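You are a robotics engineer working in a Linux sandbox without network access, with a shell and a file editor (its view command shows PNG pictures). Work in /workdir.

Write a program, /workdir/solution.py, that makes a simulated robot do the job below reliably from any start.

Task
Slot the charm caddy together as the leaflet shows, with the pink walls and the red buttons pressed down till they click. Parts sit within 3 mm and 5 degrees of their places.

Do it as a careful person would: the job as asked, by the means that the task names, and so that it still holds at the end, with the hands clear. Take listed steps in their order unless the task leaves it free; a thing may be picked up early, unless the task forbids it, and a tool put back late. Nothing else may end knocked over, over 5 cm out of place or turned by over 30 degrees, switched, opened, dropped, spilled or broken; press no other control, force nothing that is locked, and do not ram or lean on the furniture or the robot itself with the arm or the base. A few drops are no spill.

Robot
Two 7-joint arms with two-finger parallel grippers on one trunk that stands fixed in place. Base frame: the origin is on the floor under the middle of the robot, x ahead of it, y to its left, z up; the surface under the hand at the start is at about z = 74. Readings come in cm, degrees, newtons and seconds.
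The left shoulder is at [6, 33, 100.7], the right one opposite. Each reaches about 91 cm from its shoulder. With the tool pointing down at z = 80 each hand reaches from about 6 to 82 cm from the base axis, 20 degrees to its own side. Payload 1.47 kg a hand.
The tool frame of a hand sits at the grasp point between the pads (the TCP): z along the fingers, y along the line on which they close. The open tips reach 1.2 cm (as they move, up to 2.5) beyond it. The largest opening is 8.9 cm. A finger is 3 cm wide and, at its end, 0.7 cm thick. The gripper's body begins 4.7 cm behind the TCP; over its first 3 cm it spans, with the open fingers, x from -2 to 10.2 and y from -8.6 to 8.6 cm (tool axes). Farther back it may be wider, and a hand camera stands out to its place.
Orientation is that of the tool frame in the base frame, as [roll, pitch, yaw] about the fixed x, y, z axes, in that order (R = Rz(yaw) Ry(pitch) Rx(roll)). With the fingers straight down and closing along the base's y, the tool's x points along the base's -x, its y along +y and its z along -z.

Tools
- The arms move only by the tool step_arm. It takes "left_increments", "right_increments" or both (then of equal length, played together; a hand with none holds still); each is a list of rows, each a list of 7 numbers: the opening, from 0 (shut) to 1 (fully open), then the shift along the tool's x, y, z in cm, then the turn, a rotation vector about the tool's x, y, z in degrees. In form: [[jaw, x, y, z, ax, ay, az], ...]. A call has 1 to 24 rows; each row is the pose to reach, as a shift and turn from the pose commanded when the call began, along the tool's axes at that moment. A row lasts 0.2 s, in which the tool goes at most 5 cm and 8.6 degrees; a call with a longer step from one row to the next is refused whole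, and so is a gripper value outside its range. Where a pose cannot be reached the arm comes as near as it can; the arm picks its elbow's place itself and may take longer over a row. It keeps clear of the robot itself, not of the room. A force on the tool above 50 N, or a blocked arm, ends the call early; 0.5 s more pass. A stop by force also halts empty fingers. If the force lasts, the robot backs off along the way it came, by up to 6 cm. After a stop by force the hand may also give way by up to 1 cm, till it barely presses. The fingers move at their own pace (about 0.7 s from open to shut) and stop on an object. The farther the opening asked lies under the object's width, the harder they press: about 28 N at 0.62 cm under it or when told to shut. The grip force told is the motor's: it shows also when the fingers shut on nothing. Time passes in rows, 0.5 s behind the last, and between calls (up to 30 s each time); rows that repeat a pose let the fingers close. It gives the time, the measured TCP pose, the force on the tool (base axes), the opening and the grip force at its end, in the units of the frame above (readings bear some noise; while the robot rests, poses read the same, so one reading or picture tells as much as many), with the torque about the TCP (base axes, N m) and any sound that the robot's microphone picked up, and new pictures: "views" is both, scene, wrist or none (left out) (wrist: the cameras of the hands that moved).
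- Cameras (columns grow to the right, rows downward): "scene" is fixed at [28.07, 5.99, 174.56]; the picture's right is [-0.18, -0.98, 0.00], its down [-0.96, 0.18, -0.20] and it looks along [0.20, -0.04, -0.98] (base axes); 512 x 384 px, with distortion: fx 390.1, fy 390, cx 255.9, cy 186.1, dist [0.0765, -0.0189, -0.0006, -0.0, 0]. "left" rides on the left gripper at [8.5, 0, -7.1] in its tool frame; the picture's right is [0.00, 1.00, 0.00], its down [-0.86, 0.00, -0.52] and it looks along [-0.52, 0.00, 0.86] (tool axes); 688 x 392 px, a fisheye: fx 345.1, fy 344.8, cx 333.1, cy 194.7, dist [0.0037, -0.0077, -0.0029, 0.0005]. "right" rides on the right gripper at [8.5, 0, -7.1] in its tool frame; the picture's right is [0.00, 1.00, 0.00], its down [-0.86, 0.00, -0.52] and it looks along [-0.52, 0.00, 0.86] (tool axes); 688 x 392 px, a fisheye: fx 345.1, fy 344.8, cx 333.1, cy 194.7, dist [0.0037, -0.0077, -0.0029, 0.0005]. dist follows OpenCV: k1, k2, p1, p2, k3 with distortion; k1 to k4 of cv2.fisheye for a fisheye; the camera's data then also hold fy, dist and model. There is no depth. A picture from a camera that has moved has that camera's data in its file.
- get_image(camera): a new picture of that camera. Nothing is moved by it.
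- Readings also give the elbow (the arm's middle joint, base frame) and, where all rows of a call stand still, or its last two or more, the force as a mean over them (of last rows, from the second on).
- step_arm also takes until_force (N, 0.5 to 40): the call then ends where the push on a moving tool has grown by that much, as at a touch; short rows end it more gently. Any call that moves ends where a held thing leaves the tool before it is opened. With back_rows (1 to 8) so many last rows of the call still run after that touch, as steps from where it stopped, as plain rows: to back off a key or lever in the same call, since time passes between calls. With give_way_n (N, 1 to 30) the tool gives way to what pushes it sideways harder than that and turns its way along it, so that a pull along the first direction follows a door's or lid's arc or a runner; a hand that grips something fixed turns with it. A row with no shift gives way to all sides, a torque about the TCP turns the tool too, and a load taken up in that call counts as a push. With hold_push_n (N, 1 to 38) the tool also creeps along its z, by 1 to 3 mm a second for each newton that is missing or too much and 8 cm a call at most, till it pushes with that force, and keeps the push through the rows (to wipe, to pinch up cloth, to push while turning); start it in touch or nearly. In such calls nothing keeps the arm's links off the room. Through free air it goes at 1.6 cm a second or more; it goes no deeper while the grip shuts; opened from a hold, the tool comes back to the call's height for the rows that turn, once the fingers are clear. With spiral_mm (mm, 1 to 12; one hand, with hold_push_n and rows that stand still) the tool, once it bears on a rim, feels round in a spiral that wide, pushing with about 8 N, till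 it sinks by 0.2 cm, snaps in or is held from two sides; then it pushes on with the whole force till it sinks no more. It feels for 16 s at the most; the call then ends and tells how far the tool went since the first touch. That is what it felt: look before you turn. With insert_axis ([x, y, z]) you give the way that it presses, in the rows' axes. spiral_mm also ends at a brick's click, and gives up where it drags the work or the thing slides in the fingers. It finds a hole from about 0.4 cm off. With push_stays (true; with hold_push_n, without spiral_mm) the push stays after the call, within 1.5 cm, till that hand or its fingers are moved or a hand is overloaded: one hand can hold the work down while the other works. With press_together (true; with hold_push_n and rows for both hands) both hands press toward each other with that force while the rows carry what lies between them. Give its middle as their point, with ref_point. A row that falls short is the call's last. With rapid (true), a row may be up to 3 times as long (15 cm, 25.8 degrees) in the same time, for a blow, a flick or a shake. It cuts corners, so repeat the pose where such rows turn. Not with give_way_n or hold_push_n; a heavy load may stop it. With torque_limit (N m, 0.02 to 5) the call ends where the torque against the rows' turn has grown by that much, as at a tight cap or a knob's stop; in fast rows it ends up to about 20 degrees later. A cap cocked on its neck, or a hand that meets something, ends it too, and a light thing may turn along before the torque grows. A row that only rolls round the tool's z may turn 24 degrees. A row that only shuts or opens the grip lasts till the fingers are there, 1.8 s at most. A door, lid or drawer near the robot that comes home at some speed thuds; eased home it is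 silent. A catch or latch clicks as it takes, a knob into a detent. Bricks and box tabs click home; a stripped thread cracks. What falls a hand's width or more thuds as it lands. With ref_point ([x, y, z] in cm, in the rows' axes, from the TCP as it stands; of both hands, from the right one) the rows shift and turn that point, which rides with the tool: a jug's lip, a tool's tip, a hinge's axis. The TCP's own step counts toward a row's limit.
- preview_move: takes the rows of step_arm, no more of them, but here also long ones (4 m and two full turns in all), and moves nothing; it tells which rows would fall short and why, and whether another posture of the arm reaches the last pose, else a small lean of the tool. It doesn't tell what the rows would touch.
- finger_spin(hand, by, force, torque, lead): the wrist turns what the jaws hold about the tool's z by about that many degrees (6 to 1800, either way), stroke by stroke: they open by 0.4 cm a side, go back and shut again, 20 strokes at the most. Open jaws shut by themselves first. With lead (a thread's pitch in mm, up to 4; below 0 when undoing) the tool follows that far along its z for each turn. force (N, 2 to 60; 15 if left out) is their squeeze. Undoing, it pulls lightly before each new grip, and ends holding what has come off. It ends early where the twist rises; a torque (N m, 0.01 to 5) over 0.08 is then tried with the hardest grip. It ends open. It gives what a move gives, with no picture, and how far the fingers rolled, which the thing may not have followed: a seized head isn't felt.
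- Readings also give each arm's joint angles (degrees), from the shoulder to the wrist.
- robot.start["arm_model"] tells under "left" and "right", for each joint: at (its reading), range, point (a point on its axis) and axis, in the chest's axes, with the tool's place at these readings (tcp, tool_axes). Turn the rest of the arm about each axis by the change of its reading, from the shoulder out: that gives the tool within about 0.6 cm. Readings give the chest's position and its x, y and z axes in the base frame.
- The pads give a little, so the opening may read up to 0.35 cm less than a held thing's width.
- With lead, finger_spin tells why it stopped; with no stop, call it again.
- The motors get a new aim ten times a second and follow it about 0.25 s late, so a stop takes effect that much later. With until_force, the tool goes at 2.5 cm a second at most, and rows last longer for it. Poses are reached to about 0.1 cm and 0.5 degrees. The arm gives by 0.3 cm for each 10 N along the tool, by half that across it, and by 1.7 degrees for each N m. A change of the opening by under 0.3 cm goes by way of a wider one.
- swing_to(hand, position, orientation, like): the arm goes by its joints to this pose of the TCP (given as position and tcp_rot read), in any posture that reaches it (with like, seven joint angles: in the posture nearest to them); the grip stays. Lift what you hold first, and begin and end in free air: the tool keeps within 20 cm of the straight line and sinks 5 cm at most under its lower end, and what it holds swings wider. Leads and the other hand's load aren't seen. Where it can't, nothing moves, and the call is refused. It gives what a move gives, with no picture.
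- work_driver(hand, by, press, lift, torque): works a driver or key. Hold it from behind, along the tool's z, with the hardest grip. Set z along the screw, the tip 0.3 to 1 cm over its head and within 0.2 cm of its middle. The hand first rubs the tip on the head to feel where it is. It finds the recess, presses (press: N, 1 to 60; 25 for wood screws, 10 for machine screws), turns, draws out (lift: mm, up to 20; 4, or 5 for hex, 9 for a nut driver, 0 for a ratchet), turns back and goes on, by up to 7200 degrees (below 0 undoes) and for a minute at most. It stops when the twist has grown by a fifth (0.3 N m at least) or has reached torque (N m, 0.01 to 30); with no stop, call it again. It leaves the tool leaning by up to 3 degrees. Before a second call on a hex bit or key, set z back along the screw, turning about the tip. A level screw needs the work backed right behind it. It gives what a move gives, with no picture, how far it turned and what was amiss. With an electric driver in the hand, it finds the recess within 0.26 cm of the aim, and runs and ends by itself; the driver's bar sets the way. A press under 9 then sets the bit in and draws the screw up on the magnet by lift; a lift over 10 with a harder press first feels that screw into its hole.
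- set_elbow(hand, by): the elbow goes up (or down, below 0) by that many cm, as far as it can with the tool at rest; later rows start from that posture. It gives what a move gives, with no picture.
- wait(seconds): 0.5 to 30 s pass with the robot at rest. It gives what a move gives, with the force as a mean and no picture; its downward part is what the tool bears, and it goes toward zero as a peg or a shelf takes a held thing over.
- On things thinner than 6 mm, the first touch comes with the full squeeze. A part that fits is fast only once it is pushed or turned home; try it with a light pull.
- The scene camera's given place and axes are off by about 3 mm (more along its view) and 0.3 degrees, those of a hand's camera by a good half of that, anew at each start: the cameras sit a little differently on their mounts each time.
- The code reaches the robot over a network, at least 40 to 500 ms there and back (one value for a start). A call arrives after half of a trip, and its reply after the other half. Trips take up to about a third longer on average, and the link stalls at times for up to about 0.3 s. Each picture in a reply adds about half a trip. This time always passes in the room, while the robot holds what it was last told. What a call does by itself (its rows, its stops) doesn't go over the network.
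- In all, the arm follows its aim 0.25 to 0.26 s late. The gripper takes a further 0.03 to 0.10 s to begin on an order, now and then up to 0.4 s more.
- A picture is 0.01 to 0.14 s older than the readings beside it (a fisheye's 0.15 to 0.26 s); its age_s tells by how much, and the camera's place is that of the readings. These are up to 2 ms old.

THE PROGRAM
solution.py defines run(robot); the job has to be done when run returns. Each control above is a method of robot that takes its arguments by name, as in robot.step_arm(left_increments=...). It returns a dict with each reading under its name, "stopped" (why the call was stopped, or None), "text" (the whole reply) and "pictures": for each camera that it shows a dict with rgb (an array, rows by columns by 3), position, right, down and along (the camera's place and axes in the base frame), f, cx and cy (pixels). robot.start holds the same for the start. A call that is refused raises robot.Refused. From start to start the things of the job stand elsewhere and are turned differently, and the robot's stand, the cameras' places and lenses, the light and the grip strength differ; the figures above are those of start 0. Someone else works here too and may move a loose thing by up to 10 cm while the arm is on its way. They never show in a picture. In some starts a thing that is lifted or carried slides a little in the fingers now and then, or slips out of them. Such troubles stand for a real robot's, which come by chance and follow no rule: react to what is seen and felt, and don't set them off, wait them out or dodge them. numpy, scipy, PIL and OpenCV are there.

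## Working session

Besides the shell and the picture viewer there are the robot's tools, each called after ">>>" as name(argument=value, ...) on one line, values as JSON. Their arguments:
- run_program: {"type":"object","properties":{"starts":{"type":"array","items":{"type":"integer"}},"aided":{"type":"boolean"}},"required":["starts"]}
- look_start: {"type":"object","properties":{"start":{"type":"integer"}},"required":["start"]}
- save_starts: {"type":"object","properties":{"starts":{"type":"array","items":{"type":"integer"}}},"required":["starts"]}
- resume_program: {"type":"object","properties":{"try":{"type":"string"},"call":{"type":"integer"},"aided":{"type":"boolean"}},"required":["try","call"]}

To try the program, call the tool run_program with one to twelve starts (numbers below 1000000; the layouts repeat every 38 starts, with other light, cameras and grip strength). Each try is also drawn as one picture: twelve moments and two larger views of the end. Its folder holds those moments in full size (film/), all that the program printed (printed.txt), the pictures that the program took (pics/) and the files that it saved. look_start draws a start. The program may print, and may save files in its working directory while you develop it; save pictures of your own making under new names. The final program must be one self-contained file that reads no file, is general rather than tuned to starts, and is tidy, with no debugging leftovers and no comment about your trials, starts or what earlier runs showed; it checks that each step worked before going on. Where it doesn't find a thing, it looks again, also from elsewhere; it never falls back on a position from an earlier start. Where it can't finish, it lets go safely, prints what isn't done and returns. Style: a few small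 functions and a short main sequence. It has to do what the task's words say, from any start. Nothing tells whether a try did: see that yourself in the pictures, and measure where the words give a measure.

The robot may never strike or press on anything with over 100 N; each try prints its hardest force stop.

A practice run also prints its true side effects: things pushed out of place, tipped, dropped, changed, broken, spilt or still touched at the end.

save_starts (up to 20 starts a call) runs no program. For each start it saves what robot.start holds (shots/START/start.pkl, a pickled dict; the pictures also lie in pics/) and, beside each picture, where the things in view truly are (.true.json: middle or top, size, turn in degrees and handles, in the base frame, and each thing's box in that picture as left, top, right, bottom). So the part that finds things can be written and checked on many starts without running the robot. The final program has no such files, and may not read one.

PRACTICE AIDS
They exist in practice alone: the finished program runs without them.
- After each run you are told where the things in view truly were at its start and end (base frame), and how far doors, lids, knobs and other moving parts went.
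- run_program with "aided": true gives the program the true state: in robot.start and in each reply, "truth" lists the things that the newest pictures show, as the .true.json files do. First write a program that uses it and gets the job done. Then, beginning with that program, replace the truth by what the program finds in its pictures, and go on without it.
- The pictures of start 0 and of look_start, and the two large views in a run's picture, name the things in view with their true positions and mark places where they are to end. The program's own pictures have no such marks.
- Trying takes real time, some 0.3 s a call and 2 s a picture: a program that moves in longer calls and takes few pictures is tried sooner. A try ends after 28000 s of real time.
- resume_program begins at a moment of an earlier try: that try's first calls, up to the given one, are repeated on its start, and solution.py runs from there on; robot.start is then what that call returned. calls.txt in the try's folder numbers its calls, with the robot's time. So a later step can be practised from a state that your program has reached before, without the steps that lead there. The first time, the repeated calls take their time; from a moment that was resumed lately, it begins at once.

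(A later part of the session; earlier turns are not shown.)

```bash
cd /workdir && cat src/c_arm.py src/d_plan.py
```

```text
# ---------------------------------------------------------------- the arms

DOWN = np.diag([-1.0, 1.0, -1.0, 1.0])
FULL_GAP = 8.9
FAR_REACH = 63.6
CAMERA = (8.5, 0, -7.1)
CREEP = 0.12


def tool(place, yaw=0.0, lean=0.0):
    """A tool pose with the fingers down; a negative lean turns them away from the camera's side."""
    return pose(place, yaw, lean) @ DOWN


def lean_of(T):
    return np.degrees(np.arcsin(T[2, 0]))


def raised(T, by):
    """A tool pose drawn back, as nearly upward as a part between the fingers allows."""
    return shifted(T, by * unit(UP - T[2, 1] * T[:3, 1]))


def tip_length(gap):
    return 2.5 - 1.3 * (gap / FULL_GAP) ** 3


@lru_cache(None)
def hand_points(gap, shut_to=FULL_GAP):
    """Points on the underside of the fingers as they shut, the linkage, the body and the camera (tool frame)."""
    wide, tip, shut_to = 0.37 * (gap - 1.4), tip_length(gap), min(gap, shut_to)
    # Each strip lists rows of (half width in x, y, z).
    strips = [[(1.5, shut_to / 2 + 0.2, tip_length(shut_to)), (1.5, gap / 2 + 0.75, tip), (1.5, gap / 2 + 1.3, 1.0),
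               (1.5, gap / 2 + 1.4, -1.2), (1.4, 3.3 + wide, -2.8), (0.8, 4.0 + wide, -3.1), (0.8, 5.8 + wide, -4.0)],
              [(2.3, 0.3, -4.4), (2.3, 3.5, -4.4), (2.3, 4.6, -4.7), (3.0, 5.2, -6.0), (3.2, 0.3, -6.0)],
              [(4.0, 0.3, -7.7), (3.8, 2.5, -7.7), (4.2, 2.5, -9.4), (4.5, 0.3, -9.4), (4.6, 1.0, -11.5)]]
    rows = [row for strip in strips for a, b in zip(strip, strip[1:])
            for row in np.linspace(a, b, int(norm(np.subtract(b, a)[1:]) / 0.55) + 2)]
    points = [(x, side * y, z) for half, y, z in rows for side in (-1, 1)
              for x in np.linspace(-half, half, int(half / 0.35) + 2)]
    camera = [(5.0, -9.5), (7.6, -7.2), (8.5, -6.6), (9.3, -6.0), (10.3, -7.2), (11.2, -8.5)]
    bracket = [(-4.7, -8.1), (-5.4, -8.1), (-6.0, -8.1)]
    return np.unique(points + [(x, y, z) for x, z in camera + bracket for y in np.linspace(-1.8, 1.8, 6)], axis=0)


class Arm:
    def __init__(self, cell, name):
        self.cell, self.name = cell, name
        self.side = 1 if name == "left" else -1
        self.shoulder = np.array(cell.reply["chest position"]) + cell.robot.start["arm_model"][name]["point"][0]
        self.opening, self.mount = FULL_GAP, None
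        self.held, self.grip, self.width = None, None, None

    def read(self, what):
        return self.cell.reply[f"{self.name}_{what}"]

    @property
    def T(self):
        roll, pitch, yaw = self.read("tcp_rot")
        return pose(self.read("position"), yaw, pitch, roll)

    def stretch(self, T):
        """The distance from the shoulder to the wrist with the tool at T (or at each of several poses)."""
        axis = T[..., :3, 2]
        back = self.shoulder - T[..., :3, 3] + 24.7 * axis
        along = np.sum(back * axis, -1)
        return np.hypot(along, np.sqrt(np.maximum(0, norm(back) ** 2 - along ** 2)) - 7.6)

    def footprint(self, T):
        """Points along the arm as seen from above, with the tool at T."""
        wrist = T[:2, 3] - 24.7 * T[:2, 2]
        return np.vstack([np.linspace(self.shoulder[:2], wrist, 12), T[:2, 3]])

    def bearing(self, place):
        return np.degrees(np.arctan2(place[1] - self.shoulder[1], place[0] - self.shoulder[0]))

    def wrist_turn(self, T):
        """How far the last joint is wound: its range runs from about 5 to 355."""
        return (self.side * (yaw_of(T) - self.bearing(T[:3, 3] - 24.7 * T[:3, 2]))) % 360

    def wrist_bend(self, T):
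        """Roughly how far the wrist is bent down; on its way through 0 the forearm may spin over."""
        wrist = T[:3, 3] - 24.7 * T[:3, 2] - self.shoulder
        outward = np.degrees(np.arctan2(T[:2, 2] @ unit(wrist[:2]), -T[2, 2]))
        return 0.72 * norm(wrist[:2]) + 1.66 * wrist[2] - outward - 3

    @property
    def spun_over(self):
        return abs(self.read("joint angles")[4]) > 110

    def within_reach(self, T):
        """T, drawn toward the shoulder if it lies too far out."""
        for _ in range(6):
            inward = unit((self.shoulder - T[:3, 3] + 24.7 * T[:3, 2]) * [1, 1, 0])
            T = shifted(T, inward * max(0, self.stretch(T) - FAR_REACH))
        return T

    def play(self, poses, **options):
        """One call that takes the tool through the poses; returns why it was stopped, if it was."""
        now = inv(self.T)
        rows = np.array([[self.opening / FULL_GAP, *(now @ T)[:3, 3], *turn_of(now @ T)] for T in poses])
        self.cell.call("step_arm", **{f"{self.name}_increments": rows.tolist()}, views="none", **options)
        return self.cell.reply["stopped"]

    def check_hold(self):
        if self.held and self.read("finger_gap") < self.width - 0.4:
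            part, self.held = self.held, None
            part.T = self.T @ self.grip
            raise Dropped(self, part)

    def line(self, goal, step):
        """Poses from here to goal, turning the way that the last joint allows."""
        start = self.T
        wound = self.wrist_turn(start)
        wound += 360 * round((self.read("joint angles")[6] + 180 - wound) / 360)
        expected = self.side * (self.wrist_turn(goal) - wound)
        turn = yaw_of(goal) - yaw_of(start)
        turn = (turn + 180) % 360 - 180
        if norm(goal[:3, 3] - start[:3, 3]) > 12 or abs(turn) > 15:
            turn += 360 * round((expected - turn) / 360)
        leans = [turn_of(pose(yaw=-yaw_of(T)) @ T @ DOWN) for T in (start, goal)]
        count = max(norm(goal[:3, 3] - start[:3, 3]) / step, abs(turn) / 7.5) + norm(leans[1] - leans[0]) / 7.5
        poses = []
        for s in np.linspace(0, 1, int(count) + 2)[1:]:
            lean = twist(np.append(np.zeros(3), (1 - s) * leans[0] + s * leans[1]))
            T = pose((1 - s) * start[:3, 3] + s * goal[:3, 3], yaw_of(start) + s * turn) @ lean @ DOWN
            poses.append(self.within_reach(T))
        return poses

    def move(self, goal, step=2.5, **options):
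        """Go to goal in a straight line; False if the hand met something or fell short."""
        for _ in range(8):
            poses = self.line(goal, step)
            poses += poses[-1:] * 2
            stopped = self.play(poses[:24], **options)
            if stopped and "left the tool" not in stopped:
                return False
            if not stopped and len(poses) <= 24:
                break
        miss = inv(poses[-1]) @ self.T
        return norm(miss[:3, 3]) < 2.5 and norm(turn_of(miss)) < 10

    def raise_elbow(self):
        """Bring the elbow back up if it has wandered to one side."""
        out = unit((self.T[:3, 3] - 24.7 * self.T[:3, 2] - self.shoulder) * [1, 1, 0])
        if abs(np.cross(out, UP) @ (self.read("elbow") - self.shoulder)) > 13:
            self.cell.call("set_elbow", hand=self.name, by=20)

    def load(self):
        """The weight that the tool bears."""
        self.cell.call("wait", seconds=1.5)
        return -self.read("mean force")[2]

    def shift(self, by, step=1.5, **options):
        return self.move(shifted(self.T, by), step, **options)

    def draw_back(self, by, step=1.5):
        return self.move(raised(self.T, by), step)

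    def set_opening(self, gap):
        self.opening = gap
        self.play([self.T] * 2)

    def look(self):
        return View(self.cell.picture(self.name), self.mount)


# ---------------------------------------------------------------- planning

Kind = namedtuple("Kind", "seats entry width clicks")
KINDS = {
    LONG_WALL: Kind([pose((0, y, 0.1)) for y in (-4, 4)], 0.9, 0.6, True),
    DIVIDER: Kind([pose((0, 0, 1), 90)], 5.0, 0.6, False),
    END_WALL: Kind([pose((x, 0, 1), 90) for x in (-7.2, 7.2)], 5.0, 0.6, False),
    BAR: Kind([pose((0, 0, 11.4))], 1.8, 2.6, False),
    BUTTON: Kind([pose((x, 0, 12.4)) for x in (-7.2, 7.2)], 0.8, 2.1, True),
}
# For each wall: how high the fingertips are, from a full grip to the shallowest, and how far along it they may be.
WALL_GRIPS = {LONG_WALL: ((2.9, 2.9, 4.8, 5.3), (0, 3.5, 6.5)),
              DIVIDER: ((3.6, 3.6, 4.1, 4.4), (0, 0.7, 2, 3.5)),
              END_WALL: ((7.5, 7.5, 9.0, 10.8), (0,))}
LEANS = (0, -10, 10, -20, 20, -27, 27, -34, 34, -41, 41)
STEEPEST = (48, -40)
HOPELESS = 25

# T is the tool's pose in the part's frame; the fingers shut from opening to width, and may go deeper than T.
Grasp = namedtuple("Grasp", "cost T opening width deeper", defaults=[0.0])
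Plan = namedtuple("Plan", "cost arm grasp goal")


def sine(degrees):
    return abs(np.sin(np.radians(degrees)))


def lack(value, wanted):
    """The square of what a value falls short by."""
    return np.maximum(0, wanted - value) ** 2


def tips_at(point, yaw, lean, gap, sideways=0.0):
    """The tool pose whose fingertips' edge passes through a point."""
    T = tool(point, yaw, lean)
    return shifted(T, -T[:3, :3] @ [sideways, 0, tip_length(gap)])


@lru_cache(None)
def grasps(shape):
    """The ways to grip a part so that it can go straight to its seat."""
    width, found = KINDS[shape].width, []
    for yaw, lean in product(range(0, 360, 20 if shape is BUTTON else 180), LEANS):
        cost = (lean / 30) ** 2 + 0.3 * (lean < -10)
        if shape.standing:
            heights, offsets = WALL_GRIPS[shape]
            for along, (height, opening, extra) in product(
                    {*offsets, *np.negative(offsets)}, zip(heights, (2.6, 2.0, 1.5, 1.5), (0, 0.5, 8, 14))):
                T = tips_at((along, 0, height), yaw, lean, width)
                found.append(Grasp(cost + extra + 0.5 * abs(along - 1.5 * T[0, 2]), T, opening, width))
        elif abs(lean) <= 27:
            sideways = -0.6 * np.sign(lean)
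            offsets = (0, -2, 2, -3.5, 3.5) if shape is BAR else (0,)
            for along, (play, extra) in product(offsets, ((1.8, 0), (0.9, 4))):
                T = tips_at((along, 0, 0.15 + 0.7 * sine(lean)), yaw, lean, width, sideways)
                found.append(Grasp(4 * cost + extra + 0.3 * abs(sideways) + 0.15 * along ** 2, T, width + play, width))
    return found


def edge_grasps(wall):
    """The ways to pinch a lying wall from above, across two opposite edges or its peg."""
    shape = wall.shape
    if shape is END_WALL:
        spans = [((-0.3, 0, 12.15), (0.3, 0, 12.15))]
    else:
        offsets = (0, 6.6, -6.6, 8.3, -8.3) if shape is LONG_WALL else (0, 3.2, -3.2, 5.2, -5.2)
        spans = [((x, 0, shape.height - 5), (x, 0, shape.height)) for x in offsets]
    for span, turn, lean, (play, extra) in product(spans, (90, 270), LEANS[:9], ((2.0, 0), (0.9, 4))):
        a, b = apply(wall.T, span)
        if abs(wall.T[2, 1]) > 0.6 and (shape is not END_WALL or abs(lean) <= 10):
            width = round(norm((b - a)[:2]) + shape.thickness * abs(unit(b - a)[2]), 1)
            point = np.append((a + b)[:2] / 2, min(a[2], b[2]) - 0.2 + 1.3 * sine(lean))
            T = tips_at(point, np.degrees(np.arctan2(*(b - a)[1::-1])) + turn, lean, width)
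            x = abs(span[0][0])
            cost = 8 + extra + (lean / 15) ** 2 + (x == 0) + 4 * (x > shape.extent[0] - 1)
            yield Grasp(cost, inv(wall.T) @ T, width + play, width, 0.7)


def corner_grasps(shape):
    """The ways to take a wall from the other hand."""
    for side, yaw, lean in product((-1, 0, 1), (0, 180), (0, -20, 20, -45, 45)):
        T = tips_at((side * (shape.extent[0] - 2), 0, 3.3), yaw, lean, shape.thickness)
        palm = apply(T, [(x, 0, -3.5) for x in range(-3, 4)])
        if T[0, 2] * side <= 0 and all(depth_in(shape.rings[0][:, ::2], point[::2]) < -0.5 for point in palm):
            yield Grasp(abs(side) + (lean / 30) ** 2 + (lean < 0), T, 3.0, shape.thickness)


def tipping_grasps(button):
    """Grips of a tipped button at one of the steepest leans; changing to the other turns it toward upright."""
    axis = button.T[:3, 2]
    on_side = abs(axis[2]) < 0.5
    point = button.middle - UP * (0.35 if on_side else 0.1)
    heading = np.degrees(np.arctan2(axis[1], axis[0]))
    for yaw, lean in zip((heading, heading + 180), STEEPEST) if on_side else product(range(0, 360, 20), STEEPEST):
        yield Grasp(0, inv(button.T) @ tips_at(point, yaw, lean, 2.1, -0.6 * np.sign(lean)), 4.0, 2.1)


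def touches(part, points, yaws, leans, gap):
    """The ways to set the fingertips on one of some points (base frame) of a part."""
    for point, yaw, lean in product(points, yaws, leans):
        T = tips_at(point + UP * 1.3 * sine(lean), yaw_of(part.T) + yaw, lean, gap)
        yield Grasp((lean / 30) ** 2 + 0.1 * norm((point - part.middle)[:2]), inv(part.T) @ T, gap, gap)


def reach_cost(arm, T, lift):
    """0 for a comfortable pose, over 20 for one out of reach."""
    turn, tilt = arm.wrist_turn(T), np.degrees(np.arccos(np.clip(-T[2, 2], -1, 1)))
    return (5 * max(0, arm.stretch(T) - 62) ** 2 + 0.3 * max(0, arm.stretch(shifted(T, UP * lift)) - 63) ** 2
            + (max(0, 25 + 25 * abs(T[2, 1]) - min(turn, 360 - turn)) / 5) ** 2
            + min(8, (max(0, 10 - arm.wrist_bend(T)) / 8) ** 2) + (max(0, tilt - 46) / 4) ** 2)


def pose_cost(cell, arm, T, hand, relief, lift=8):
    """The cost of reaching a pose and of coming near the parts, the table and what stands behind the kit."""
    cost = reach_cost(arm, T, lift)
    if cost < 200:
        points = apply(T, hand)
        free = relief.clearance(points)
        behind = np.min(cell.back + 0.55 * (points[:, 2] - TABLE) - points[:, 0])
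        cost += 25 * max(0, 0.8 - free) ** 2 + 0.3 * max(0, 2.5 - free) + min(6.0, 0.5 * max(0, 1 - behind) ** 2)
        cost += 40 * max(0, TABLE - 0.3 - np.min(points[:, 2] - 1.3 * (hand[:, 2] < -2)))
    return cost


def repeat_cost(part, arm, T):
    """The cost of trying again what has failed: the same place, the same way of holding the hand, or both."""
    cost = 0
    for other, failed in part.failures:
        there, alike = norm((failed - T)[:3, 3]) < 2.5, other is arm and norm(turn_of(inv(failed) @ T)) < 25
        cost += 12 if there and alike else 4 * (there or alike)
    return cost


def choose(cell, part, options, goals, without=()):
    """The best plan for taking a part to one of some goals, were some others not there."""
    relief = Relief(cell.standing([*without, part] if part.shape.colour else part.group))
    best, lift = Plan(np.inf, None, None, None), 13 if part.shape is DIVIDER else 8
    for grasp, arm in product(sorted(options, key=lambda grasp: grasp.cost), cell.arms):
        T = part.T @ grasp.T
        cost = grasp.cost + 0.02 * max(0, 5 - arm.side * T[1, 3])
        if cost < best.cost:
            cost += repeat_cost(part, arm, T)
            cost += pose_cost(cell, arm, T, hand_points(grasp.opening, grasp.width), relief, lift)
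        for goal in goals:
            if cost < best.cost:
                total = cost + 0.002 * abs(arm.wrist_turn(goal @ grasp.T) - arm.wrist_turn(T))
                if goal is not part.T:
                    total += pose_cost(cell, arm, goal @ grasp.T, hand_points(max(grasp.opening, 2.4)), relief)
                best = Plan(total, arm, grasp, goal) if total < best.cost else best
    return best


def plan_pick(cell, part, without=()):
    """The best way to take a part: to its seat, or, with no goal, to set it right first."""
    shape, floor = part.shape, cell.floor.T
    seat = max(open_seats(cell, shape), key=lambda seat: (floor @ seat)[0, 3])
    goals = [floor @ seat @ pose(yaw=yaw) for yaw in range(0, 360, 30 if shape is BUTTON else 180)]
    direct = choose(cell, part, grasps(shape), goals, without)
    if part.upright or shape is BAR:
        return direct
    righting = choose(cell, part, (edge_grasps if shape.standing else tipping_grasps)(part), [part.T], without)
    return min(direct, righting._replace(goal=None), key=lambda plan: plan.cost)


def neighbour_in_the_way(cell, part):
    """A loose part that keeps the hands from another, and the plan for gripping it; None if there is none."""
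    near = [other for other in cell.loose() if other is not part and other.upright
            and norm((other.middle - part.middle)[:2]) < 7 + max(other.shape.extent[0], part.shape.extent[0])]
    if near and plan_pick(cell, part, near).cost < HOPELESS:
        near.sort(key=lambda other: (plan_pick(cell, part, [other]).cost, norm(other.middle - part.middle)))
        for other in near:
            plan = choose(cell, other, grasps(other.shape), [other.T])
            if plan.cost < HOPELESS:
                return other, plan
    return None


def drag_ways(cell, part):
    """The shifts that take a part to where it has more room, the best first; it may push a button along."""
    relief, firm = Relief(cell.standing([part])), Relief(cell.standing([part, *cell.loose(BUTTON)]))
    body = apply(part.T, part.shape.points)
    core, ways = body + 0.25 * (part.middle - body) + UP * 0.2, []
    for heading in range(0, 360, 10):
        pushed = 0
        for way in np.outer(range(1, 15), pose(yaw=heading)[:3, 0]):
            if firm.clearance(core + way) < 0:
                break
            pushed += pushed > 0 or relief.clearance(core + way) < 0
            end = part.middle + way
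            if norm(way) > 2.5 and depth_in(cell.bench, end) > min(2, depth_in(cell.bench, part.middle)):
                cramped = np.mean(relief.heights(body + way) > TABLE)
                ways.append((10 * cramped + pushed + 0.1 * norm(end[:2] - (54, 0)) + 0.05 * norm(way), tuple(way)))
    return [way for _, way in sorted(ways)]


def plan_drag(cell, part):
    """The best way to draw a part out with the fingertips."""
    spots = part.middle + np.outer((0, -0.3, 0.3, -0.6, 0.6), part.shape.extent[0] * part.T[:3, 0])
    spots[:, 2] = Relief([part]).heights(spots)[:, 2]
    options = touches(part, spots, range(0, 360, 45), LEANS, 0.0)
    return choose(cell, part, options, [shifted(part.T, way) for way in drag_ways(cell, part)[:3]])


def lookout(cell, arm, place, tried):
    """A new pose from which an arm's camera sees the floor and the face of a part at place, clear of the other arm."""
    relief, hiding = Relief(cell.standing()), Relief(cell.standing(cell.floor.group))
    busy = cell.other(arm).footprint(cell.other(arm).T)

    def cost(T):
        facing = abs(unit(T[:2, 2]) @ place[:2, 1])
        apart = norm(arm.footprint(T)[:, None] - busy).min()
        sight = np.linspace(apply(T, CAMERA), cell.floor.place, 30)
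        hidden = np.mean(np.any(hiding.heights(sight) > sight[:, 2:] + 1, 0))
        return (pose_cost(cell, arm, T, hand_points(FULL_GAP), relief, 0) + 12 * (1 - facing) ** 2 + 2 * hidden
                + 0.3 * max(0, 23 - apart) ** 2 + sum(6 for old in tried if norm((old - T)[:3, 3]) < 10))

    ring = [tool(apply(pose((*place[:2, 3], 98), yaw), (-25, 0, 0)), yaw, -27) for yaw in range(0, 360, 10)]
    return min(ring, key=cost)


def meeting(cell, giver):
    """How the other hand takes a wall over: the wall's pose, and that hand's grasp."""
    taker, giving = cell.other(giver), inv(giver.grip)
    hand = KDTree(apply(giving, hand_points(round(giver.width, 1))))
    options = []
    for grasp in corner_grasps(giver.held.shape):
        taking = grasp.T
        cost = grasp.cost + 3 * max(0, 3.5 - hand.query(apply(taking, hand_points(grasp.opening)))[0].min()) ** 2
        across, up = unit(taking[:3, 2] - giving[:3, 2]), -unit(taking[:3, 2] + giving[:3, 2])
        between = pose(taking[:3, 3])
        between[:3, :3] = np.transpose([np.cross(across, up), across, up])
        for yaw in range(-40, 41, 10):
            T = pose((52, 0, 100), 90 + 90 * taker.side + yaw) @ inv(between)
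            reaching = reach_cost(giver, T @ giving, 0) + reach_cost(taker, T @ taking, 0)
            options.append((cost + (yaw / 30) ** 2 + reaching, T, grasp))
    return min(options, key=lambda option: option[0])[1:]


def free_place(cell, arm, attitude):
    """Where the held part can be set down in an attitude, with room around it and for gripping it again."""
    shape, obstacles, relief = arm.held.shape, cell.obstacles(), Relief(cell.standing())
    rest = shifted(attitude, -apply(attitude, shape.middle))
    rest[2, 3] += TABLE - apply(rest, shape.corners)[:, 2].min()
    spots = np.array([pose((*spot, 0), yaw) for spot in product(range(38, 72, 2), range(-24, 32, 2))
                      if depth_in(cell.bench, spot) > 0.3 * shape.extent[0] for yaw in range(0, 360, 30)])
    tools, tall = spots @ rest @ inv(arm.grip), np.vstack([obstacles[obstacles[:, 2] > TABLE + 5], (0, 0, 0)])
    costs = 0.05 * norm(spots[:, :2, 3] - (52, 0)) + [reach_cost(arm, T, 6) for T in tools]
    costs += 0.3 * lack(room(spots, shape, obstacles), 5) + 0.1 * lack(room(spots, shape, tall), 8)
    hand = hand_points(round(arm.width + 2, 1))

    def cost(i):
        poses = [tools[i]]
        if attitude[2, 2] < 0.75:
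            poses.append(tool(tools[i][:3, 3] + UP, yaw_of(tools[i]), lean_of(arm.T)))
        return costs[i] + sum(pose_cost(cell, arm, T, hand, relief) for T in poses)

    return spots[min(np.argsort(costs)[:300], key=cost)] @ rest


def open_seats(cell, shape):
    """The seats (in the floor's frame) that no part fills yet."""
    filled = [part.place for part in cell.floor.group if part.shape is shape]
    return [seat for seat in KINDS[shape].seats
            if all(norm(apply(cell.floor.T, seat[:3, 3]) - place) > 2 for place in filled)]


def floor_cost(cell, floors):
    """For each floor pose, how much leaning and stretching the hands need to fill its seats."""
    left, right = cell.arms
    cost = 0
    for shape, arms in ((LONG_WALL, [left]), (END_WALL, [right]), (BAR, cell.arms)):
        options = [grasp for grasp in grasps(shape) if abs(yaw_of(grasp.T)) < 90 and grasp.cost < 3.5]
        for seat in KINDS[shape].seats:
            cost += np.min([grasp.cost + lack(61, arm.stretch(floors @ shifted(seat, UP * 6) @ grasp.T))
                            for grasp in options for arm in arms], 0)
    return cost


def room(poses, shape, obstacles):
    """For each level pose of a shape, the distance from its rim to the nearest obstacle."""
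    points = np.unique(np.round(obstacles[:, :2] * 2) / 2, axis=0)
    local = [poses[:, :2, i] @ points.T - np.sum(poses[:, :2, i] * poses[:, :2, 3], 1)[:, None] for i in (0, 1)]
    return np.hypot(*[np.maximum(np.abs(along) - half, 0) for along, half in zip(local, shape.extent)]).min(1)


def floor_goal(cell):
    """The best place that the floor can slide to."""
    floor = cell.floor
    obstacles = cell.obstacles(floor.group)
    steps = np.array([(0, 0, 0)] + [(x - floor.place[0], y - floor.place[1], turn) for x, y, turn in product(
        np.arange(54, 76, 1.5), np.arange(-12, 18, 1.5), range(-75, 76, 15))])

    def slid(steps):
        floors = np.tile(floor.T, (len(steps), 1, 1))
        floors[:, :3, :3] = Rotation.from_euler("z", steps[:, 2:], degrees=True).as_matrix() @ floor.T[:3, :3]
        floors[:, :2, 3] += steps[:, :2]
        return floors

    margin = min(1.2, 0.8 * room(floor.T[None], FLOOR, obstacles)[0])
    for share in np.linspace(1, 0.1, 10):
        steps = steps[room(slid(steps * share), FLOOR, obstacles) >= margin]
    floors = slid(steps)
    tall = obstacles[obstacles[:, 2] > TABLE + 7.5]
    cost = floor_cost(cell, floors) + 1.0 * np.any(steps, 1) + 0.01 * norm(steps[:, :2]) + 0.003 * np.abs(steps[:, 2])
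    cost += 0.1 * lack(room(floors, FLOOR, obstacles), 3) + 0.03 * lack(room(floors, FLOOR, tall), 7)
    for shape, needed in ((BAR, 8.0), (BUTTON, 4.0)):
        for part in cell.loose(shape):
            cost += 0.2 * lack(room(floors, FLOOR, part.place[None]), needed)
    return floors[cost.argmin()]
```

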